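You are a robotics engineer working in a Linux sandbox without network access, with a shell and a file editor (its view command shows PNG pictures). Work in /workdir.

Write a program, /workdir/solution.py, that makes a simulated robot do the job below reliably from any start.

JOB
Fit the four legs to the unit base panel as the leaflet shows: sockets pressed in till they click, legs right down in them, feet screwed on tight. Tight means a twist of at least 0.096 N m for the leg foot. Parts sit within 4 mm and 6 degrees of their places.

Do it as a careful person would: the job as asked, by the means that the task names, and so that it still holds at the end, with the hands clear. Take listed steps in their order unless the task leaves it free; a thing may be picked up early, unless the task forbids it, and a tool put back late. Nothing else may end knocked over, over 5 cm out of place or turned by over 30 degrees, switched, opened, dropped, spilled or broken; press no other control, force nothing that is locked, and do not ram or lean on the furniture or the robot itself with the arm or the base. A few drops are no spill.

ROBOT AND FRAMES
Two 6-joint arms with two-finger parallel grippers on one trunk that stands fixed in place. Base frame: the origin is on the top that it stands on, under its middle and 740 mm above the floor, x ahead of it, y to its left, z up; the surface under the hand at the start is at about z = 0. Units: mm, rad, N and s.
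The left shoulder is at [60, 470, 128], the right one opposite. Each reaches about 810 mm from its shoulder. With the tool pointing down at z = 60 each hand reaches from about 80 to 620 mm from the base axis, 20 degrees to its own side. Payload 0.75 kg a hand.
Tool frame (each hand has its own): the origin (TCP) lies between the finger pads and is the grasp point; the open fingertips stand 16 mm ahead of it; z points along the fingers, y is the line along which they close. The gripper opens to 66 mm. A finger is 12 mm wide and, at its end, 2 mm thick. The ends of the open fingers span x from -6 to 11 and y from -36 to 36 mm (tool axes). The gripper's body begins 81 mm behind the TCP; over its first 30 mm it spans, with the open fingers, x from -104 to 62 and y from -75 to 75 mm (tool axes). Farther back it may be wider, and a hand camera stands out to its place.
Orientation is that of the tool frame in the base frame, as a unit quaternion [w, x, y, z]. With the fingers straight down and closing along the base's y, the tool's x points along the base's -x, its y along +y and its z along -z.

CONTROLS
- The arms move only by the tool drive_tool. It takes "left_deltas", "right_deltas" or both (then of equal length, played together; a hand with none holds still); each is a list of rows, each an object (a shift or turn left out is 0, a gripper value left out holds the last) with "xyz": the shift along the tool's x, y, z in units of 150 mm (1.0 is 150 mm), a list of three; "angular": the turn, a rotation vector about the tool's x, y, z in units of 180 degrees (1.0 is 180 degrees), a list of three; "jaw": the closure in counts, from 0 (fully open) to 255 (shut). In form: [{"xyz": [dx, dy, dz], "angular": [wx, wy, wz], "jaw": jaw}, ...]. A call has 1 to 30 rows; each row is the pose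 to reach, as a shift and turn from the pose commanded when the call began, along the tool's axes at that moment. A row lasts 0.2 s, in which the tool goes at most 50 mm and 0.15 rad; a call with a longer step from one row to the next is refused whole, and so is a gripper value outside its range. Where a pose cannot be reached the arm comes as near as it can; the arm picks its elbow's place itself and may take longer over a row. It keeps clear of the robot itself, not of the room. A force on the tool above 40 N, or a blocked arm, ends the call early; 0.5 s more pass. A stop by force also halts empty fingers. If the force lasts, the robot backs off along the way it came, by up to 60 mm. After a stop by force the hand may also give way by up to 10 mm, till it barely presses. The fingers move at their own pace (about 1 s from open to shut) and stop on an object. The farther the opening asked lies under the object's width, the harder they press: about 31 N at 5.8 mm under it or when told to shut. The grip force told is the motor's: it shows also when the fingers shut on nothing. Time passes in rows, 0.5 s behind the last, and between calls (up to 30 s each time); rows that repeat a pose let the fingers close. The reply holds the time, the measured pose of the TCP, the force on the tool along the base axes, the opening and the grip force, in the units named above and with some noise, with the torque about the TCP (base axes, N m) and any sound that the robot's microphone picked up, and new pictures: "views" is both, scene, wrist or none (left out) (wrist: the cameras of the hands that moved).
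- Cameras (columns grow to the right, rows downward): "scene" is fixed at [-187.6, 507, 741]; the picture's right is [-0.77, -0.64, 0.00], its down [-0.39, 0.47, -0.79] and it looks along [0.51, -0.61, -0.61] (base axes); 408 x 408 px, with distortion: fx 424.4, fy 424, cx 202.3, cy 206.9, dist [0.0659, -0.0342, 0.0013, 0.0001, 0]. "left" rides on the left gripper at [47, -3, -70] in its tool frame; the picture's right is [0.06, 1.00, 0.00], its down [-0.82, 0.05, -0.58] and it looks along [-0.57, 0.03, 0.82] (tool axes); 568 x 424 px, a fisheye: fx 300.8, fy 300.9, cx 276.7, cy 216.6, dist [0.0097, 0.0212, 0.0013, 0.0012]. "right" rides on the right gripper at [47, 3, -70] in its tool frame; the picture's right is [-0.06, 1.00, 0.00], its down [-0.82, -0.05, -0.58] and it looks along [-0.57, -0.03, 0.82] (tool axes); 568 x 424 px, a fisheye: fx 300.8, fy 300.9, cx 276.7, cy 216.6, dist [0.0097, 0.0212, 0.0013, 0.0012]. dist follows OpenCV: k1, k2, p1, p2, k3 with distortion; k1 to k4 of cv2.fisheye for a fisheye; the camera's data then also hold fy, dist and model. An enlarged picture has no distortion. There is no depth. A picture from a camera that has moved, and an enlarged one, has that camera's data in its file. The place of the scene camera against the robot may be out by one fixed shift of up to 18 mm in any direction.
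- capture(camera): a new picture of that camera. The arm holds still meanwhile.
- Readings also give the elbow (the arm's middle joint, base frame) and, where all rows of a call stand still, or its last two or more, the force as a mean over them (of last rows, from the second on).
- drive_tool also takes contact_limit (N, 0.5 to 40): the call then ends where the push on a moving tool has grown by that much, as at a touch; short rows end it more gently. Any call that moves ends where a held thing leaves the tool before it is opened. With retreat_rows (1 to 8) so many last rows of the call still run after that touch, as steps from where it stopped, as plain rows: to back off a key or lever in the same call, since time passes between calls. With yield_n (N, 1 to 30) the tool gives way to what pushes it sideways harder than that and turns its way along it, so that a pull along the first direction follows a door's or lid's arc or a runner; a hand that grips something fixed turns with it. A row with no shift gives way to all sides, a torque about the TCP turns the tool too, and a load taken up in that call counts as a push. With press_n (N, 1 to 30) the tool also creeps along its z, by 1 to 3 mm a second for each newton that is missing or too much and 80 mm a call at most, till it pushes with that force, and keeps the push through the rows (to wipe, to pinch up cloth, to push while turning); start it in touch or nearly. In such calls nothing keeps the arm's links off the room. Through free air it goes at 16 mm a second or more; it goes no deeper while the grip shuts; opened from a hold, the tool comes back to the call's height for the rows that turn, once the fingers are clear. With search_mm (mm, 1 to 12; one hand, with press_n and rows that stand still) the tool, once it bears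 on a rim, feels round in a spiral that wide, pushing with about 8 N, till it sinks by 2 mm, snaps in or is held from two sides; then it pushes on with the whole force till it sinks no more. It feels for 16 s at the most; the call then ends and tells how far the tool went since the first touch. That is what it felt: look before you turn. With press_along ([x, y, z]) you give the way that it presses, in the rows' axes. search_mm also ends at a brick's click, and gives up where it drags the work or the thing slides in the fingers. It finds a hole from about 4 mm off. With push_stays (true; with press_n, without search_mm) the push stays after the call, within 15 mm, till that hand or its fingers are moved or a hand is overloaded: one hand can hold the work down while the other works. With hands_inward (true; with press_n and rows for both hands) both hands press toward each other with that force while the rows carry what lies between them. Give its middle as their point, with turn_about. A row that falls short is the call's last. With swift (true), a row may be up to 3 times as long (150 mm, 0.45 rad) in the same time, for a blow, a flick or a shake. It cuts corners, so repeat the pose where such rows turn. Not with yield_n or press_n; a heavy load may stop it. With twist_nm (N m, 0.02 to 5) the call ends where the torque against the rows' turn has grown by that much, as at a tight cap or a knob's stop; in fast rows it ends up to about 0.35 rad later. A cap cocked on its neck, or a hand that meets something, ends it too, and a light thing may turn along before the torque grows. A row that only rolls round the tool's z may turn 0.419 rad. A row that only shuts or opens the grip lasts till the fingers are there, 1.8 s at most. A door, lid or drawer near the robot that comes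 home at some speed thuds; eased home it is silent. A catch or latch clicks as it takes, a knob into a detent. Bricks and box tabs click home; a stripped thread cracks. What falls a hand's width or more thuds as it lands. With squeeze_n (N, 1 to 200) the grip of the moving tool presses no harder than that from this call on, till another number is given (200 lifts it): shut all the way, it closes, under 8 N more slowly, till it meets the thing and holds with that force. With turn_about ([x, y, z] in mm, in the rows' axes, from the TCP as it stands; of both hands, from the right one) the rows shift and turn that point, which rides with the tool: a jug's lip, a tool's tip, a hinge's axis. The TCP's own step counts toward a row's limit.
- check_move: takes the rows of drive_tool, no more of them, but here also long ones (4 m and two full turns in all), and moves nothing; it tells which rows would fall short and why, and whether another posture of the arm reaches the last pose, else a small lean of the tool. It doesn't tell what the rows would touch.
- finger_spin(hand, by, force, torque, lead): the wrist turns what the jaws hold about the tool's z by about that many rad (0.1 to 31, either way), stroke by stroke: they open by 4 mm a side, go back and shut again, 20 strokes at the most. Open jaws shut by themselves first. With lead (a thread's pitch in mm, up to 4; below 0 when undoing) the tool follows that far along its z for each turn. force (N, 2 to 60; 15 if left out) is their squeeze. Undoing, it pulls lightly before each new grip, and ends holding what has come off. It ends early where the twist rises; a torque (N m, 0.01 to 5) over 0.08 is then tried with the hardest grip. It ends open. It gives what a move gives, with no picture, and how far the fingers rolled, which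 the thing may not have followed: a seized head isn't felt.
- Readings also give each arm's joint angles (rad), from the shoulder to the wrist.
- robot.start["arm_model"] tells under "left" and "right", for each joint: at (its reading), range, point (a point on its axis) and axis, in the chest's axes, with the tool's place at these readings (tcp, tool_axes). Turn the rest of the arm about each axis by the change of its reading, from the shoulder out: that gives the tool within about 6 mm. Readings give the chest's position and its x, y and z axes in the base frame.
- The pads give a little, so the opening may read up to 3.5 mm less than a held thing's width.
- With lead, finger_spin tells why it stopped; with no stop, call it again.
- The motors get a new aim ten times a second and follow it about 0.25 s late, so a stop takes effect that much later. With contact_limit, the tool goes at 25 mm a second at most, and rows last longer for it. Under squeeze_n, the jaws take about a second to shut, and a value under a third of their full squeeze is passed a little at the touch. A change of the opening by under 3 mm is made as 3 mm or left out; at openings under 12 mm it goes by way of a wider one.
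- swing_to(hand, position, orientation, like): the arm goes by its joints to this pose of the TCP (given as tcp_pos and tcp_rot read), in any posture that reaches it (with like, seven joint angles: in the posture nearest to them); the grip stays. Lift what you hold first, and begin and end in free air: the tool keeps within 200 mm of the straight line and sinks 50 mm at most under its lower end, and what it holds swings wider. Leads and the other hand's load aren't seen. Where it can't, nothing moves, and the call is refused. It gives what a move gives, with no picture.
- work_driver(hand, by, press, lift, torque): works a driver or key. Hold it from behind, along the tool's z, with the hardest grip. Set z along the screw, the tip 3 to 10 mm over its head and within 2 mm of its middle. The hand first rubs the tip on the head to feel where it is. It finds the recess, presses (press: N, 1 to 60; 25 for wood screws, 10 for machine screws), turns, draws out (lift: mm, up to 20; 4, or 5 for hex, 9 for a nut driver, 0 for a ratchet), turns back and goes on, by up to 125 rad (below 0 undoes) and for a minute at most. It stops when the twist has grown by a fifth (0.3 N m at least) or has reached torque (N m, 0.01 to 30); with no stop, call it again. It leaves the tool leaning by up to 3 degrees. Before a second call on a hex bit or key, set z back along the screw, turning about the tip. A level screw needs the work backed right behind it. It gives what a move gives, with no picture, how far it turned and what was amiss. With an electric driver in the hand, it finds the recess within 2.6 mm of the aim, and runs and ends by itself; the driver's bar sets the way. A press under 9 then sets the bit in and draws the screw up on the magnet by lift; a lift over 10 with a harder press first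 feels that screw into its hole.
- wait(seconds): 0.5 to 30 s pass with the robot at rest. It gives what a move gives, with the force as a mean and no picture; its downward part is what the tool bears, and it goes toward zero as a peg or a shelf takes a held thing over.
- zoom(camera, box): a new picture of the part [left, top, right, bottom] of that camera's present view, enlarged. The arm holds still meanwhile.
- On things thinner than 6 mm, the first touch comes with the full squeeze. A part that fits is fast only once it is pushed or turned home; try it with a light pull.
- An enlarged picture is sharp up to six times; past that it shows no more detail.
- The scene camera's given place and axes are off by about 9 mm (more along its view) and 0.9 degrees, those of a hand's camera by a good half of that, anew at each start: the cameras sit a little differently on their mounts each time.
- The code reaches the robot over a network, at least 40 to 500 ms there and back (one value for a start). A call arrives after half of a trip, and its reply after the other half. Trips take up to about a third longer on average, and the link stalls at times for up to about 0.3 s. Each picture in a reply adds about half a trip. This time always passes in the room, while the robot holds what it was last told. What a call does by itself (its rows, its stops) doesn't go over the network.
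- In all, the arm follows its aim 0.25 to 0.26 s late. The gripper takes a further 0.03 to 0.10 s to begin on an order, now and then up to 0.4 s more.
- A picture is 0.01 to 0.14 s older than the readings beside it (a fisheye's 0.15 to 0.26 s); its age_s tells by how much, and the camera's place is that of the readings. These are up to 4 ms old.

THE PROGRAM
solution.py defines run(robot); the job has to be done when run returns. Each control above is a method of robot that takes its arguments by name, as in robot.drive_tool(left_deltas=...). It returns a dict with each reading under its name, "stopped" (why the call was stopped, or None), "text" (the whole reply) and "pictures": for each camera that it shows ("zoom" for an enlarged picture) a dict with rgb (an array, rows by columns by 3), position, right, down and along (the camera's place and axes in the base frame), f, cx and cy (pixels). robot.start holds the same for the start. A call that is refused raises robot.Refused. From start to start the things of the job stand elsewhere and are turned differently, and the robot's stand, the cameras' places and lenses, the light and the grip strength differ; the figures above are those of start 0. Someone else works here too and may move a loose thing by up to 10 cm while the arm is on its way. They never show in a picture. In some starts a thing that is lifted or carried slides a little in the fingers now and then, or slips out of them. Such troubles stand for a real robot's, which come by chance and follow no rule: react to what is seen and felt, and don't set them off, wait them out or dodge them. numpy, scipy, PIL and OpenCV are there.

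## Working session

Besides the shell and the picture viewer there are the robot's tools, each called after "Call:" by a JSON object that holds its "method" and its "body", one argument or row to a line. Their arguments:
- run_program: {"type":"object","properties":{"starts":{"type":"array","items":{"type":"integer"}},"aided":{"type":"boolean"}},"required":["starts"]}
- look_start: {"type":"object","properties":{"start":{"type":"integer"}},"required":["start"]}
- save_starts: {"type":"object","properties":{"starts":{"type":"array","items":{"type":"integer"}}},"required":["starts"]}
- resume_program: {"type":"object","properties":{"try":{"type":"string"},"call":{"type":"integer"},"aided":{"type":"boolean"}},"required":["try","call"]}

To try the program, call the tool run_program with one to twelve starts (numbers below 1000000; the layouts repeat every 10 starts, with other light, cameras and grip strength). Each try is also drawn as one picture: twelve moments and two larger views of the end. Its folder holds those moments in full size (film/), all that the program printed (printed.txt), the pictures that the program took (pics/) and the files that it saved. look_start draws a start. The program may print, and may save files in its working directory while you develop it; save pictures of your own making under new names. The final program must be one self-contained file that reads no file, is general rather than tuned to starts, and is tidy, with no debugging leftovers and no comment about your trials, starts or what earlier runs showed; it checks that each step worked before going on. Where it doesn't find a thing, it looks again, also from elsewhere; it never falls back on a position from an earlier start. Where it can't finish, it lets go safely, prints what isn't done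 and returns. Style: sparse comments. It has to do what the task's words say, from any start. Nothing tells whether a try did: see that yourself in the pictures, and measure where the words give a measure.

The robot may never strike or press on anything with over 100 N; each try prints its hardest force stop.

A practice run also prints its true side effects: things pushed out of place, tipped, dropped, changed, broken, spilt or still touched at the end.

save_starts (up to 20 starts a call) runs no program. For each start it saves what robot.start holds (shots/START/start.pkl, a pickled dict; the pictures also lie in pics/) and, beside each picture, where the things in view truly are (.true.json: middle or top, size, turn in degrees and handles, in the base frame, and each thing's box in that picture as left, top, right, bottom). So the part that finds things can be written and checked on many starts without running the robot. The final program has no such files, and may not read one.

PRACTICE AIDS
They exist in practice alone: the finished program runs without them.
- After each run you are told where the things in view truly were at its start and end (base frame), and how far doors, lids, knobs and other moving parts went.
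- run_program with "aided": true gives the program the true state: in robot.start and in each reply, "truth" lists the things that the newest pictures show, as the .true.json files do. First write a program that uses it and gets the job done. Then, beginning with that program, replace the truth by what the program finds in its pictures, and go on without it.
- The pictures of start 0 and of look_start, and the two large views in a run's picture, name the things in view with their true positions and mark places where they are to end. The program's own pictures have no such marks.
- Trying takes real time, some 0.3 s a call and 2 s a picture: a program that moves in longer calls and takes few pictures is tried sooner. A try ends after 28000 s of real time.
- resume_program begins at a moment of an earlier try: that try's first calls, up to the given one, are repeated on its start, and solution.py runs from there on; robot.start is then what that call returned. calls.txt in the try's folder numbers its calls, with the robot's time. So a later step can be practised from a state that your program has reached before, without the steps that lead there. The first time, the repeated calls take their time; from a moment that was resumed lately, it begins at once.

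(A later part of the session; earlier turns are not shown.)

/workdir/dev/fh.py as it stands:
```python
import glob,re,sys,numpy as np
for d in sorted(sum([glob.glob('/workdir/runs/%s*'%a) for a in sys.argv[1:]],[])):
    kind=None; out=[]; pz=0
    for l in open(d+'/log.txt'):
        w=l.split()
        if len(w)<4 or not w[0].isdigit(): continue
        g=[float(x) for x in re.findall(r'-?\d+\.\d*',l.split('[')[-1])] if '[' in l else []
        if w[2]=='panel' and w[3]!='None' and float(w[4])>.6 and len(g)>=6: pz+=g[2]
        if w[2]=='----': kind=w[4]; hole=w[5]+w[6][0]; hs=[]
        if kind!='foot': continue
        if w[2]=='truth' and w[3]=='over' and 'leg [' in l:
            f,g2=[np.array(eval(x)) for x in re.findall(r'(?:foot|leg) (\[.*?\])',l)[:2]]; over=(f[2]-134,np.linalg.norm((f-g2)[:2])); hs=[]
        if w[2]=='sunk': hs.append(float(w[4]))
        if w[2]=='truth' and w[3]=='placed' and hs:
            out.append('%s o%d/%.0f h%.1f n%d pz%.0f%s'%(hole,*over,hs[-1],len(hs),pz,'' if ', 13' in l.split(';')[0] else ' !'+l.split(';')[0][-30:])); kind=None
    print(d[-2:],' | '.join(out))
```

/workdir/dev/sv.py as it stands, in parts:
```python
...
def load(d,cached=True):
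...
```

Call:
{"method": "run_program", "body": {
  "starts": [110,112,113,114,115,116,117,118,119,125],
  "aided": true
}}

```text
start 110: the program ran to its end; ended at 2212 s after 1301 calls; force stops 0; side effects: none; picture: runs/042_start110/film.png
truly, at the start (base frame, mm): unit leg middle [376.0, -496.0, 48.0], turned 143.0 degrees; unit leg middle [270.0, -415.0, 48.0], turned -88.0 degrees; unit leg middle [475.0, -380.0, 48.0], turned -103.0 degrees; unit leg middle [568.0, -394.0, 48.0], turned -180.0 degrees; leg socket middle [439.0, 293.0, 22.0], turned 123.0 degrees; leg foot middle [416.0, -670.0, 21.0], turned -141.0 degrees; leg socket middle [501.0, 120.0, 22.0], turned 113.0 degrees; leg foot middle [149.0, -296.0, 21.0], turned -32.0 degrees; leg socket middle [274.0, 215.0, 22.0], turned -89.0 degrees; leg foot middle [493.0, -486.0, 21.0], turned -34.0 degrees; leg socket middle [338.0, 138.0, 28.0], turned -90.0 degrees; leg foot middle [689.0, -534.0, 21.0], turned 80.0 degrees; unit base panel middle [400.0, -150.0, 9.0], turned -90.0 degrees
truly, at the end (base frame, mm): unit leg middle [315.0, -292.0, 71.0], turned 66.0 degrees; unit leg middle [475.0, -296.0, 71.0], turned 176.0 degrees; unit leg middle [321.0, -12.0, 71.0], turned 54.0 degrees; unit leg middle [480.0, -16.0, 71.0], turned 59.0 degrees; leg socket middle [315.0, -292.0, 28.0], turned -158.0 degrees; leg foot middle [321.0, -12.0, 122.0], turned 49.0 degrees; leg socket middle [481.0, -16.0, 28.0], turned 92.0 degrees; leg foot middle [315.0, -292.0, 122.0], turned -159.0 degrees; leg socket middle [475.0, -296.0, 28.0], turned 17.0 degrees; leg foot middle [475.0, -296.0, 122.0], turned -117.0 degrees; leg socket middle [321.0, -12.0,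 28.0], turned -109.0 degrees; leg foot middle [480.0, -16.0, 122.0], turned -19.0 degrees; unit base panel middle [398.0, -154.0, 9.0], turned -91.0 degrees
Trouble: a foot is not where it was
All sockets, legs and feet are fitted.

start 112: the program ran to its end; ended at 1625 s after 1217 calls; force stops 0; side effects: none; picture: runs/042_start112/film.png
truly, at the start (base frame, mm): unit leg middle [227.0, -432.0, 48.0], turned -118.0 degrees; unit leg middle [355.0, -399.0, 48.0], turned 173.0 degrees; unit leg middle [426.0, -377.0, 48.0], turned -100.0 degrees; unit leg middle [604.0, -337.0, 48.0], turned -77.0 degrees; leg socket middle [422.0, 222.0, 28.0], turned -90.0 degrees; leg foot middle [202.0, -580.0, 21.0], turned 84.0 degrees; leg socket middle [422.0, 138.0, 28.0], turned -90.0 degrees; leg foot middle [139.0, -276.0, 21.0], turned -113.0 degrees; leg socket middle [192.0, 240.0, 22.0], turned -131.0 degrees; leg foot middle [459.0, -481.0, 21.0], turned 156.0 degrees; leg socket middle [338.0, 138.0, 28.0], turned -90.0 degrees; leg foot middle [434.0, -619.0, 21.0], turned -167.0 degrees; unit base panel middle [400.0, -150.0, 9.0], turned -90.0 degrees
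truly, at the end (base frame, mm): unit leg middle [318.0, -297.0, 71.0], turned 9.0 degrees; unit leg middle [326.0, -17.0, 71.0], turned -29.0 degrees; unit leg middle [478.0, -302.0, 71.0], turned 166.0 degrees; unit leg middle [486.0, -21.0, 71.0], turned 148.0 degrees; leg socket middle [486.0, -21.0, 28.0], turned -118.0 degrees; leg foot middle [318.0, -297.0, 122.0], turned 50.0 degrees; leg socket middle [326.0, -17.0, 28.0], turned -116.0 degrees; leg foot middle [478.0, -302.0, 122.0], turned 93.0 degrees; leg socket middle [318.0, -297.0, 28.0], turned -13.0 degrees; leg foot middle [486.0, -21.0, 122.0], turned -110.0 degrees; leg socket middle [478.0, -301.0, 28.0], turned 113.0 degrees; leg foot middle [326.0, -17.0, 122.0], turned 20.0 degrees; unit base panel middle [402.0, -159.0, 9.0], turned -92.0 degrees
All sockets, legs and feet are fitted.

start 113: the program ran to its end; ended at 1666 s after 1242 calls; force stops 1, the hardest at 40 N; side effects: none; picture: runs/042_start113/film.png
truly, at the start (base frame, mm): unit leg middle [165.0, -298.0, 48.0], turned -123.0 degrees; unit leg middle [380.0, -447.0, 48.0], turned -68.0 degrees; unit leg middle [415.0, -386.0, 48.0], turned 92.0 degrees; unit leg middle [490.0, -405.0, 48.0], turned -150.0 degrees; leg socket middle [528.0, 110.0, 22.0], turned 168.0 degrees; leg foot middle [198.0, -459.0, 21.0], turned 25.0 degrees; leg socket middle [422.0, 138.0, 28.0], turned -90.0 degrees; leg foot middle [705.0, -360.0, 21.0], turned 14.0 degrees; leg socket middle [338.0, 222.0, 28.0], turned -90.0 degrees; leg foot middle [401.0, -577.0, 21.0], turned -80.0 degrees; leg socket middle [338.0, 138.0, 28.0], turned -90.0 degrees; leg foot middle [670.0, -554.0, 21.0], turned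 111.0 degrees; unit base panel middle [400.0, -150.0, 9.0], turned -90.0 degrees
truly, at the end (base frame, mm): unit leg middle [313.0, -287.0, 71.0], turned 125.0 degrees; unit leg middle [478.0, -10.0, 71.0], turned 151.0 degrees; unit leg middle [473.0, -290.0, 71.0], turned -4.0 degrees; unit leg middle [318.0, -7.0, 71.0], turned 13.0 degrees; leg socket middle [478.0, -10.0, 28.0], turned 147.0 degrees; leg foot middle [313.0, -287.0, 122.0], turned 8.0 degrees; leg socket middle [473.0, -290.0, 28.0], turned -140.0 degrees; leg foot middle [473.0, -290.0, 122.0], turned -88.0 degrees; leg socket middle [313.0, -287.0, 28.0], turned 89.0 degrees; leg foot middle [318.0, -7.0, 122.0], turned 114.0 degrees; leg socket middle [318.0, -7.0, 28.0], turned -114.0 degrees; leg foot middle [478.0, -10.0, 122.0], turned -9.0 degrees; unit base panel middle [395.0, -148.0, 9.0], turned -91.0 degrees
All sockets, legs and feet are fitted.

start 114: the program ran to its end; ended at 1898 s after 1219 calls; force stops 0; side effects: none; picture: runs/042_start114/film.png
truly, at the start (base frame, mm): unit leg middle [196.0, -270.0, 48.0], turned 128.0 degrees; unit leg middle [323.0, -399.0, 48.0], turned 66.0 degrees; unit leg middle [393.0, -393.0, 48.0], turned -89.0 degrees; unit leg middle [436.0, -444.0, 48.0], turned -97.0 degrees; leg socket middle [476.0, 278.0, 22.0], turned 62.0 degrees; leg foot middle [215.0, -477.0, 21.0], turned -84.0 degrees; leg socket middle [422.0, 138.0, 28.0], turned -90.0 degrees; leg foot middle [435.0, -640.0, 21.0], turned -5.0 degrees; leg socket middle [338.0, 222.0, 28.0], turned -90.0 degrees; leg foot middle [400.0, -537.0, 21.0], turned 0.0 degrees; leg socket middle [316.0, 73.0, 22.0], turned 0.0 degrees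; leg foot middle [519.0, -511.0, 21.0], turned -135.0 degrees; unit base panel middle [400.0, -150.0, 9.0], turned -90.0 degrees; leaflet middle [649.0, -211.0, 133.0], turned -90.0 degrees
truly, at the end (base frame, mm): unit leg middle [315.0, -10.0, 71.0], turned -30.0 degrees; unit leg middle [475.0, -10.0, 71.0], turned -60.0 degrees; unit leg middle [315.0, -290.0, 71.0], turned -174.0 degrees; unit leg middle [475.0, -290.0, 71.0], turned -163.0 degrees; leg socket middle [475.0, -290.0, 28.0], turned -78.0 degrees; leg foot middle [315.0, -290.0, 122.0], turned -159.0 degrees; leg socket middle [316.0, -10.0, 28.0], turned -119.0 degrees; leg foot middle [475.0, -10.0, 122.0], turned 34.0 degrees; leg socket middle [315.0, -290.0, 28.0], turned 14.0 degrees; leg foot middle [315.0, -10.0, 122.0], turned -89.0 degrees; leg socket middle [476.0, -10.0, 28.0], turned 40.0 degrees; leg foot middle [475.0, -290.0, 122.0], turned 155.0 degrees; unit base panel middle [395.0, -150.0, 9.0], turned -90.0 degrees
All sockets, legs and feet are fitted.

start 115: the program ran to its end; ended at 1722 s after 1249 calls; force stops 0; side effects: none; picture: runs/042_start115/film.png
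truly, at the start (base frame, mm): unit leg middle [125.0, -312.0, 48.0], turned 107.0 degrees; unit leg middle [292.0, -416.0, 48.0], turned 36.0 degrees; unit leg middle [436.0, -423.0, 48.0], turned -101.0 degrees; unit leg middle [668.0, -377.0, 48.0], turned 80.0 degrees; leg socket middle [580.0, 241.0, 22.0], turned -153.0 degrees; leg foot middle [238.0, -519.0, 21.0], turned 58.0 degrees; leg socket middle [490.0, 144.0, 22.0], turned 72.0 degrees; leg foot middle [379.0, -631.0, 21.0], turned -54.0 degrees; leg socket middle [458.0, 333.0, 22.0], turned -174.0 degrees; leg foot middle [515.0, -536.0, 21.0], turned 61.0 degrees; leg socket middle [338.0, 138.0, 28.0], turned -90.0 degrees; leg foot middle [750.0, -400.0, 21.0], turned 142.0 degrees; unit base panel middle [400.0, -150.0, 9.0], turned -90.0 degrees
truly, at the end (base frame, mm): unit leg middle [316.0, -293.0, 71.0], turned 173.0 degrees; unit leg middle [333.0, -13.0, 71.0], turned -167.0 degrees; unit leg middle [475.0, -303.0, 71.0], turned 153.0 degrees; unit leg middle [493.0, -23.0, 71.0], turned -61.0 degrees; leg socket middle [475.0, -303.0, 28.0], turned 134.0 degrees; leg foot middle [475.0, -303.0, 122.0], turned 49.0 degrees; leg socket middle [493.0, -24.0, 28.0], turned 15.0 degrees; leg foot middle [333.0, -13.0, 122.0], turned 142.0 degrees; leg socket middle [316.0, -293.0, 28.0], turned -96.0 degrees; leg foot middle [493.0, -23.0, 122.0], turned 36.0 degrees; leg socket middle [333.0, -14.0, 28.0], turned -108.0 degrees; leg foot middle [316.0, -293.0, 122.0], turned 59.0 degrees; unit base panel middle [404.0, -158.0, 9.0], turned -94.0 degrees
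All sockets, legs and feet are fitted.

start 116: the program ran to its end; ended at 1988 s after 1284 calls; force stops 0; side effects: none; picture: runs/042_start116/film.png
truly, at the start (base frame, mm): unit leg middle [134.0, -322.0, 48.0], turned -169.0 degrees; unit leg middle [350.0, -395.0, 48.0], turned -82.0 degrees; unit leg middle [505.0, -333.0, 48.0], turned 151.0 degrees; unit leg middle [572.0, -308.0, 48.0], turned -151.0 degrees; leg socket middle [445.0, 339.0, 22.0], turned -98.0 degrees; leg foot middle [493.0, -436.0, 21.0], turned 91.0 degrees; leg socket middle [461.0, 129.0, 22.0], turned 169.0 degrees; leg foot middle [217.0, -371.0, 21.0], turned 28.0 degrees; leg socket middle [153.0, 149.0, 22.0], turned -20.0 degrees; leg foot middle [297.0, -518.0, 21.0], turned -110.0 degrees; leg socket middle [266.0, 180.0, 22.0], turned 128.0 degrees; leg foot middle [494.0, -559.0, 21.0], turned -135.0 degrees; unit base panel middle [400.0, -100.0, 9.0], turned -90.0 degrees
truly, at the end (base frame, mm): unit leg middle [315.0, -242.0, 71.0], turned -97.0 degrees; unit leg middle [469.0, 42.0, 71.0], turned -59.0 degrees; unit leg middle [309.0, 39.0, 71.0], turned 92.0 degrees; unit leg middle [475.0, -238.0, 71.0], turned 122.0 degrees; leg socket middle [315.0, -242.0, 28.0], turned -33.0 degrees; leg foot middle [309.0, 38.0, 122.0], turned 52.0 degrees; leg socket middle [475.0, -238.0, 28.0], turned 171.0 degrees; leg foot middle [315.0, -242.0, 122.0], turned -48.0 degrees; leg socket middle [308.0, 38.0, 28.0], turned -12.0 degrees; leg foot middle [469.0, 42.0, 122.0], turned -77.0 degrees; leg socket middle [468.0, 42.0, 28.0], turned -112.0 degrees; leg foot middle [475.0, -238.0, 122.0], turned 159.0 degrees
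Trouble: the fingers missed the socket
All sockets, legs and feet are fitted.

start 117: the program ran to its end; ended at 1479 s after 1146 calls; force stops 0; side effects: none; picture: runs/042_start117/film.png
truly, at the start (base frame, mm): unit leg middle [61.0, -328.0, 48.0], turned -172.0 degrees; unit leg middle [269.0, -408.0, 48.0], turned 168.0 degrees; unit leg middle [384.0, -418.0, 48.0], turned -102.0 degrees; unit leg middle [439.0, -407.0, 48.0], turned -96.0 degrees; leg socket middle [372.0, 222.0, 28.0], turned -90.0 degrees; leg foot middle [241.0, -530.0, 21.0], turned 90.0 degrees; leg socket middle [372.0, 138.0, 28.0], turned -90.0 degrees; leg foot middle [152.0, -230.0, 21.0], turned -56.0 degrees; leg socket middle [164.0, 198.0, 22.0], turned 167.0 degrees; leg foot middle [487.0, -497.0, 21.0], turned -47.0 degrees; leg socket middle [288.0, 138.0, 28.0], turned -90.0 degrees; leg foot middle [350.0, -642.0, 21.0], turned 95.0 degrees; unit base panel middle [350.0, -150.0, 9.0], turned -90.0 degrees
truly, at the end (base frame, mm): unit leg middle [264.0, -291.0, 71.0], turned 23.0 degrees; unit leg middle [424.0, -295.0, 71.0], turned 66.0 degrees; unit leg middle [430.0, -15.0, 71.0], turned 152.0 degrees; unit leg middle [270.0, -11.0, 71.0], turned -143.0 degrees; leg socket middle [270.0, -11.0, 28.0], turned -120.0 degrees; leg foot middle [264.0, -291.0, 122.0], turned 46.0 degrees; leg socket middle [424.0, -295.0, 28.0], turned -137.0 degrees; leg foot middle [424.0, -295.0, 122.0], turned 153.0 degrees; leg socket middle [264.0, -291.0, 28.0], turned -79.0 degrees; leg foot middle [430.0, -15.0, 122.0], turned -143.0 degrees; leg socket middle [430.0, -15.0, 28.0], turned -119.0 degrees; leg foot middle [270.0,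 -11.0, 122.0], turned 86.0 degrees; unit base panel middle [347.0, -153.0, 9.0], turned -91.0 degrees
All sockets, legs and feet are fitted.

start 118: the program ran to its end; ended at 1666 s after 1312 calls; force stops 0; side effects: none; picture: runs/042_start118/film.png
truly, at the start (base frame, mm): unit leg middle [215.0, -415.0, 48.0], turned -108.0 degrees; unit leg middle [367.0, -423.0, 48.0], turned -151.0 degrees; unit leg middle [435.0, -379.0, 48.0], turned -87.0 degrees; unit leg middle [520.0, -400.0, 48.0], turned -100.0 degrees; leg socket middle [426.0, 283.0, 23.0], turned 25.0 degrees; leg foot middle [233.0, -506.0, 21.0], turned -119.0 degrees; leg socket middle [486.0, 181.0, 22.0], turned -68.0 degrees; leg foot middle [576.0, -613.0, 21.0], turned -146.0 degrees; leg socket middle [271.0, 225.0, 22.0], turned -172.0 degrees; leg foot middle [480.0, -521.0, 21.0], turned -7.0 degrees; leg socket middle [338.0, 138.0, 28.0], turned -90.0 degrees; leg foot middle [221.0, -599.0, 21.0], turned 70.0 degrees; unit base panel middle [400.0, -150.0, 9.0], turned -90.0 degrees
truly, at the end (base frame, mm): unit leg middle [318.0, -294.0, 71.0], turned -53.0 degrees; unit leg middle [482.0, -15.0, 71.0], turned 68.0 degrees; unit leg middle [478.0, -296.0, 71.0], turned 173.0 degrees; unit leg middle [321.0, -13.0, 71.0], turned 63.0 degrees; leg socket middle [478.0, -295.0, 28.0], turned -153.0 degrees; leg foot middle [318.0, -294.0, 122.0], turned -172.0 degrees; leg socket middle [482.0, -15.0, 28.0], turned -110.0 degrees; leg foot middle [482.0, -15.0, 122.0], turned 113.0 degrees; leg socket middle [318.0, -293.0, 28.0], turned -63.0 degrees; leg foot middle [321.0, -13.0, 122.0], turned 175.0 degrees; leg socket middle [322.0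, -13.0, 28.0], turned -111.0 degrees; leg foot middle [478.0, -296.0, 122.0], turned 25.0 degrees; unit base panel middle [400.0, -154.0, 9.0], turned -91.0 degrees
Trouble: a foot is not where it was
All sockets, legs and feet are fitted.

start 119: the program ran to its end; ended at 1749 s after 1271 calls; force stops 0; side effects: none; picture: runs/042_start119/film.png
truly, at the start (base frame, mm): unit leg middle [285.0, -426.0, 48.0], turned -65.0 degrees; unit leg middle [350.0, -430.0, 48.0], turned -62.0 degrees; unit leg middle [433.0, -450.0, 48.0], turned 100.0 degrees; unit leg middle [420.0, -389.0, 48.0], turned -63.0 degrees; leg socket middle [424.0, 291.0, 22.0], turned -125.0 degrees; leg foot middle [211.0, -461.0, 21.0], turned 87.0 degrees; leg socket middle [491.0, 138.0, 22.0], turned -7.0 degrees; leg foot middle [156.0, -269.0, 21.0], turned 154.0 degrees; leg socket middle [227.0, 113.0, 22.0], turned 84.0 degrees; leg foot middle [531.0, -490.0, 21.0], turned -36.0 degrees; leg socket middle [338.0, 138.0, 28.0], turned -90.0 degrees; leg foot middle [705.0, -453.0, 21.0], turned 65.0 degrees
truly, at the end (base frame, mm): unit leg middle [477.0, -294.0, 71.0], turned -163.0 degrees; unit leg middle [317.0, -292.0, 71.0], turned -147.0 degrees; unit leg middle [479.0, -14.0, 71.0], turned -158.0 degrees; unit leg middle [319.0, -12.0, 71.0], turned 91.0 degrees; leg socket middle [317.0, -292.0, 28.0], turned 65.0 degrees; leg foot middle [477.0, -294.0, 122.0], turned -80.0 degrees; leg socket middle [477.0, -294.0, 28.0], turned -94.0 degrees; leg foot middle [319.0, -12.0, 122.0], turned -30.0 degrees; leg socket middle [480.0, -14.0, 28.0], turned 46.0 degrees; leg foot middle [479.0, -14.0, 122.0], turned 93.0 degrees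; leg socket middle [320.0, -12.0, 28.0], turned -106.0 degrees; leg foot middle [317.0, -292.0, 122.0], turned -41.0 degrees; unit base panel middle [398.0, -153.0, 9.0], turned -91.0 degrees
All sockets, legs and feet are fitted.

start 125: the program ran to its end; ended at 1845 s after 1312 calls; force stops 0; side effects: none; picture: runs/042_start125/film.png
truly, at the start (base frame, mm): unit leg middle [125.0, -312.0, 48.0], turned 107.0 degrees; unit leg middle [292.0, -416.0, 48.0], turned 36.0 degrees; unit leg middle [436.0, -423.0, 48.0], turned -101.0 degrees; unit leg middle [668.0, -377.0, 48.0], turned 80.0 degrees; leg socket middle [580.0, 241.0, 22.0], turned -153.0 degrees; leg foot middle [238.0, -519.0, 21.0], turned 58.0 degrees; leg socket middle [490.0, 144.0, 22.0], turned 72.0 degrees; leg foot middle [379.0, -631.0, 21.0], turned -54.0 degrees; leg socket middle [458.0, 333.0, 22.0], turned -174.0 degrees; leg foot middle [515.0, -536.0, 21.0], turned 61.0 degrees; leg socket middle [338.0, 138.0, 28.0], turned -90.0 degrees; leg foot middle [750.0, -400.0, 21.0], turned 142.0 degrees; unit base panel middle [400.0, -150.0, 9.0], turned -90.0 degrees
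truly, at the end (base frame, mm): unit leg middle [319.0, -299.0, 71.0], turned 175.0 degrees; unit leg middle [329.0, -19.0, 71.0], turned -171.0 degrees; unit leg middle [479.0, -305.0, 71.0], turned 165.0 degrees; unit leg middle [489.0, -24.0, 71.0], turned -65.0 degrees; leg socket middle [319.0, -299.0, 28.0], turned -98.0 degrees; leg foot middle [479.0, -305.0, 122.0], turned -97.0 degrees; leg socket middle [489.0, -25.0, 28.0], turned 10.0 degrees; leg foot middle [488.0, -24.0, 122.0], turned 51.0 degrees; leg socket middle [479.0, -305.0, 28.0], turned -113.0 degrees; leg foot middle [329.0, -19.0, 122.0], turned -126.0 degrees; leg socket middle [329.0, -19.0, 28.0], turned -111.0 degrees; leg foot middle [319.0, -299.0, 122.0], turned 61.0 degrees; unit base panel middle [404.0, -162.0, 9.0], turned -92.0 degrees
Trouble: a socket is not where it was
All sockets, legs and feet are fitted.
```

```bash
cd /workdir && python3 dev/final.py; python3 dev/dg.py 042 | cut -c1-230; python3 dev/fh.py 042
```

```text
once: []
1637 lines; longest 120
== 042_start110 ['1300', '2206s']
   685 #### trouble a foot is not where it was
   carries 15 | 3r t44 s110 n12 k1 short=-1 T 0.36/56 | 1r t20 s160 n9 k1 short=0 T 0.18/37 | 2r t0 s190 n7 k1 short=1 T 0.49/47 | 0r t0 s190 n7 k1 short=0 T 0.42/37
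   weak 685:foot 0/0.00
== 042_start112 ['1216', '1619s']
   carries 13 | 3r t44 s110 n12 k1 short=0 T 0.46/27 | 1r t30 s160 n9 k1 short=0 T 0.30/40 | 2r t0 s190 n7 k1 short=1 T 0.25/36 | 0r t0 s190 n7 k1 short=0 T 0.35/51
   weak 319:leg 143/0.73
== 042_start113 ['1241', '1660s']
   carries 14 | 3r t44 s110 n12 k1 short=-1 T 0.49/51 | 1r t30 s160 n9 k1 short=0 T 0.36/48 | 2r t0 s190 n7 k1 short=-1 T 0.14/22 | 0r t0 s190 n7 k1 short=0 T 0.24/39
== 042_start114 ['1218', '1891s']
   carries 14 | 3r t44 s120 n11 k1 short=-1 T 0.41/27 | 1r t30 s170 n8 k1 short=0 T 0.42/46 | 2r t0 s190 n7 k1 short=0 T 0.25/38 | 0r t0 s190 n7 k1 short=0 T 0.24/38
   weak 315:leg 134/0.71, 481:leg 74/0.72, 697:leg 57/0.68
== 042_start115 ['1248', '1716s']
   carries 14 | 3r t44 s110 n12 k1 short=0 T 0.40/52 | 1r t20 s160 n9 k1 short=-1 T 0.07/17 | 2r t0 s190 n7 k1 short=0 T 0.31/36 | 0r t0 s190 n7 k1 short=0 T 0.14/34
   weak 310:leg 135/0.69
   moved 260:held socket 9mm 10deg
== 042_start116 ['1283', '1982s']
   189 #### trouble the fingers missed the socket
   carries 15 | 3l t44 s120 n11 k1 short=0 T 0.55/-54 | 1l t0 s190 n7 k1 short=0 T 0.05/-33 | 2r t0 s190 n7 k1 short=0 T 0.41/41 | 0r t0 s190 n7 k1 short=0 T 0.40/43
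   weak short 10.63@3, 429:leg 137/0.72, short 7.19@25
== 042_start117 ['1145', '1475s']
   carries 13 | 3r t37 s130 n10 k1 short=0 T 0.40/36 | 1r t0 s190 n7 k1 short=1 T 0.23/43 | 2r t0 s190 n7 k1 short=-1 T 0.29/38 | 0r t0 s190 n7 k1 short=1 T 0.31/35
   weak 280:leg 131/0.71
   moved 245:socket 7mm 0deg, 256:held socket 2mm 5deg
== 042_start118 ['1311', '1662s']
   1034 #### trouble a foot is not where it was
   carries 15 | 3r t44 s110 n12 k1 short=1 T 0.54/40 | 1r t30 s160 n9 k1 short=0 T 0.59/63 | 2r t0 s190 n7 k1 short=0 T 0.30/28 | 0r t0 s190 n7 k1 short=1 T 0.61/42
   weak 314:leg 128/0.69, 1034:foot 0/0.00
== 042_start119 ['1270', '1743s']
   512 ! right hand out of reach, approached as far as the arm can: row 1 (row 1: the arm can't take that pose f
   carries 14 | 3r t44 s110 n12 k1 short=0 T 0.42/50 | 1r t20 s160 n9 k1 short=0 T 0.21/36 | 2r t0 s190 n7 k1 short=0 T 0.48/54 | 0r t0 s190 n7 k1 short=0 T 0.37/54
   weak 309:leg 111/0.55, 320:leg 116/0.73
== 042_start125 ['1311', '1841s']
   181 #### trouble a socket is not where it was
   carries 15 | 3r t44 s110 n12 k1 short=0 T 0.36/52 | 1r t30 s160 n9 k1 short=0 T 0.25/29 | 2r t0 s190 n7 k1 short=1 T 0.16/36 | 0r t0 s190 n7 k1 short=0 T 0.31/36
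   weak 181:socket 8/0.06, 1113:leg 58/0.71
   moved 181:socket 11mm 0deg, 314:socket 14mm 6deg
10 3r o8/1 h0.1 n1 pz-0 | 1r o8/1 h1.2 n2 pz-0 | 2r o12/1 h0.3 n4 pz-0 | 0r o8/1 h1.2 n1 pz-0
12 3r o11/0 h0.5 n3 pz0 | 1r o9/0 h-0.2 n2 pz0 | 2r o9/1 h0.7 n2 pz1 | 0r o9/1 h1.1 n1 pz-0
13 3r o10/2 h0.9 n1 pz0 | 1r o10/1 h1.0 n2 pz0 | 2r o9/2 h0.6 n1 pz0 | 0r o8/0 h1.1 n1 pz0
14 3r o6/4 h3.1 n5 pz0 | 1r o7/2 h2.4 n4 pz1 | 2r o9/1 h0.6 n2 pz1 | 0r o9/1 h1.2 n1 pz1
15 3r o10/1 h1.1 n3 pz0 | 1r o10/0 h0.7 n2 pz1 | 2r o10/1 h0.2 n4 pz1 | 0r o10/1 h-0.0 n2 pz1
16 3r o8/2 h1.9 n4 pz-1 | 1r o10/1 h0.9 n2 pz-0 | 2r o10/1 h0.9 n2 pz1 | 0r o9/2 h0.8 n4 pz-0
17 3r o14/2 h-0.1 n3 pz-0 | 1r o8/1 h0.8 n3 pz-1 | 2r o9/1 h1.0 n3 pz-1 | 0r o10/1 h0.7 n2 pz-0
18 3r o8/2 h1.1 n1 pz-0 | 1r o11/1 h1.2 n2 pz-0 | 2r o11/2 h-0.1 n2 pz0 | 0r o9/1 h0.4 n2 pz0
19 3r o7/3 h1.2 n3 pz-1 | 1r o10/0 h1.0 n3 pz-0 | 2r o10/0 h0.6 n3 pz0 | 0r o9/3 h1.3 n4 pz-0
25 3r o5/1 h1.2 n2 pz-1 | 1r o8/1 h0.9 n2 pz0 | 2r o8/1 h0.3 n2 pz0 | 0r o7/3 h2.0 n4 pz-1
```

```bash
cd /workdir && awk '$1>=305 && $1<=345' runs/042_start125/log.txt | grep -v STOCK | sed 's/  */ /g' | cut -c1-150; echo; awk '$1>=178 && $1<=192' runs/042_start116/log.txt | grep -v STOCK | sed 's/  */ /g' | cut -c1-150; grep -h STOCK runs/042_start116/log.txt | head -2 | cut -c1-260; grep -h "   ! " runs/042_start113/log.txt | grep force | cut -c1-120
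```

```text
305 407s ! drive_tool heard: snap
305 407s press 19 snap None [ -0.3 0.1 -15.6 -0.1 -0.4 0.2]
309 411s see socket 108 1.00 [ 0.6 -0.1 0.4 0.3 -0.3 0. ]
310 411s truth placed socket [479, -288, 28] y-109 t0; panel [399, -148, 9] y-90 t0; 
310 411s ---- carry socket 0 left [529.6 202.9 22.1] 37.00 [403.9 -76.9 30.1]
314 423s see socket 105 0.84 [-11.2 -8. -1.1 5.7 -0.1 2.4]
321 431s at [ 0.2 -0.2 0.6 -0. -0.1 -0.3]
323 434s held
325 435s see socket 86 0.92 [-0.9 -1.2 1.9 0.1 -0.1 -0. ]
326 441s held
328 442s see socket 79 0.99 [-0. 0.2 -0.6 0.1 0. -0.1]
335 449s over [ 0.7 0.3 -1.4 -0.1 0.5 0.2]
336 449s truth over socket [398, -80, 49] y-78 t1; panel [399, -148, 9] y-90 t0; 
337 450s sunk 0 3.73
338 452s sunk 0 0.13
339 453s sunk 0 0.12
341 456s ---- carry socket 0 right [403.9 -76.9 40.1] 0.00 False
345 466s see socket 109 1.00 [ 0.2 -2.7 -0.1 0.1 -0.3 0. ]

178 262s truth placed socket [318, 42, 28] y-11 t0; panel [398, -98, 9] y-90 t0; 
178 262s ---- carry socket 2 left [469.8 123.6 21.9] 37.00 [ 345.9 -104. 30.5]
181 272s see socket 111 0.87 [ 0.6 -0.5 1.4 -0.4 0.3 0.2]
188 280s at [ 0.5 -0.3 1.7 -0.1 -0.1 0. ]
189 282s #### trouble the fingers missed the socket
102 134s STOCK 12 panel [ 407.3 -104.3   -0.4] leaflet True s(469,123,21|29) l(577,-313,47|0) s(274,175,21|28) f(222,-373,21|0) l(510,-338,47|0) f(498,-440,20|0) s(161,144,21|0) l(355,-398,47|0) s(455,333,20|0) l(139,-324,48|0) f(498,-563,19|0) f(301,-521,20|0
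253 369s STOCK 12 panel [ 405.8 -102.1   -0.4] leaflet True s1+ s3+ l(578,-313,48|1) f(221,-373,21|0) l(510,-337,47|0) f(498,-440,20|1) l(355,-398,47|0) s(455,333,22|0) l(139,-323,49|0) f(498,-563,20|1) f(301,-520,21|0) s(463,123,22|29)
135 175s    ! drive_tool heard: snap | stopped in row 8 (left hand): the force on the tool passed its limit at 40 N (the
```

```bash
cd /workdir && python3 - <<'EOF'
import pickle
for d,k in(('042_start116',189),('040_start61',113)):
    L=pickle.load(open('runs/%s/log.pkl'%d,'rb'))
    for i in range(k-2,k+2):
        n,kw,r=L[i]
        print(d,i+1,n,r.get('t'),[x.get('jaw') for x in kw.get('left_deltas',[])][:2],r.get('left_tcp_pos'),r.get('left_width'),r.get('left_finger_force'),r.get('stopped'))
    for i in range(k-12,k+30):
        T=L[i][2].get('truth')
        if T:
            s=[([round(v) for v in t['centre']],round(t['tilt']),round(t['yaw'])) for t in T if 'socket' in t['name'] and t['centre'][0]>440 and 100<t['centre'][1]<(200 if k>150 else 300)]
            if s and (i<k+12): print('  ',i+1,s)
EOF
```

```text
042_start116 188 drive_tool 280.3 [None] [464.1, 127.0, 30.8] 66.0 0.1 None
042_start116 189 drive_tool 282.0 [255] [463.2, 126.8, 28.6] 47.6 31.1 None
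042_start116 190 drive_tool 283.1 [0] [462.0, 127.6, 27.3] 65.5 0.0 None
042_start116 191 drive_tool 285.1 [None, None] [460.7, 138.0, 96.2] 65.5 0.0 None
   178 [([461, 129, 22], 29, 169)]
   179 [([461, 129, 22], 29, 169)]
   180 [([461, 129, 22], 29, 169)]
   181 [([461, 129, 22], 29, 169)]
   182 [([461, 129, 22], 29, 169)]
   183 [([461, 129, 22], 29, 169)]
   184 [([461, 129, 22], 29, 169)]
   185 [([461, 129, 22], 29, 169)]
   186 [([461, 129, 22], 29, 169)]
   187 [([461, 129, 22], 29, 169)]
   188 [([461, 129, 22], 29, 169)]
   189 [([456, 130, 22], 28, 169)]
   190 [([455, 130, 22], 28, 169)]
   191 [([455, 130, 22], 28, 169)]
   192 [([455, 130, 22], 28, 169)]
   193 [([455, 130, 22], 28, 169)]
   194 [([455, 130, 22], 28, 169)]
   195 [([455, 130, 22], 28, 169)]
   196 [([455, 130, 22], 28, 169)]
   197 [([455, 130, 22], 28, 169)]
   198 [([455, 130, 22], 28, 169)]
   199 [([455, 130, 22], 28, 169)]
   200 [([455, 130, 22], 28, 169)]
   201 [([455, 130, 22], 28, 169)]
040_start61 112 drive_tool 151.9 [None] [492.4, 224.5, 34.2] 65.9 0.0 None
040_start61 113 drive_tool 153.6 [255] [491.0, 225.1, 31.6] 47.8 32.9 None
040_start61 114 drive_tool 155.1 [0] [490.3, 224.3, 31.8] 65.6 0.1 None
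040_start61 115 drive_tool 156.9 [None, None] [480.8, 232.6, 100.7] 65.6 0.0 None
   102 [([483, 222, 22], 29, -99), ([483, 141, 22], 29, 5)]
   103 [([483, 222, 22], 29, -99), ([483, 141, 22], 29, 5)]
   104 [([483, 222, 22], 29, -99), ([483, 141, 22], 29, 5)]
   105 [([483, 222, 22], 29, -99), ([483, 141, 22], 29, 5)]
   106 [([483, 222, 22], 29, -99), ([483, 141, 22], 29, 5)]
   107 [([483, 222, 22], 29, -99), ([483, 141, 22], 29, 5)]
   108 [([483, 222, 22], 29, -99), ([483, 141, 22], 29, 5)]
   109 [([483, 222, 22], 29, -99), ([483, 141, 22], 29, 5)]
   110 [([483, 222, 22], 29, -99), ([483, 141, 22], 29, 5)]
   111 [([483, 222, 22], 29, -99), ([483, 141, 22], 29, 5)]
   112 [([483, 222, 22], 29, -99), ([483, 141, 22], 29, 5)]
   113 [([483, 221, 22], 28, -100), ([483, 141, 22], 29, 5)]
   114 [([482, 218, 22], 29, -100), ([483, 141, 22], 29, 5)]
   115 [([482, 218, 22], 29, -100), ([483, 141, 22], 29, 5)]
   116 [([482, 218, 22], 29, -100), ([483, 141, 22], 29, 5)]
   117 [([482, 218, 22], 29, -100), ([483, 141, 22], 29, 5)]
   118 [([482, 218, 22], 29, -100), ([483, 141, 22], 29, 5)]
   119 [([482, 218, 22], 29, -100), ([483, 141, 22], 29, 5)]
   120 [([482, 218, 22], 29, -100), ([483, 141, 22], 29, 5)]
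   121 [([482, 218, 22], 29, -100), ([483, 141, 22], 29, 5)]
   122 [([482, 218, 22], 29, -100), ([483, 141, 22], 29, 5)]
   123 [([482, 218, 22], 29, -100), ([483, 141, 22], 29, 5)]
   124 [([482, 218, 22], 29, -100), ([483, 141, 22], 29, 5)]
   125 [([482, 218, 22], 29, -100), ([483, 141, 22], 29, 5)]
```

```bash
cd /workdir && cmp solution.py dev/final_v2.txt && cmp solution.py runs/041_start100/solution.py && echo same
```

```text
same
```

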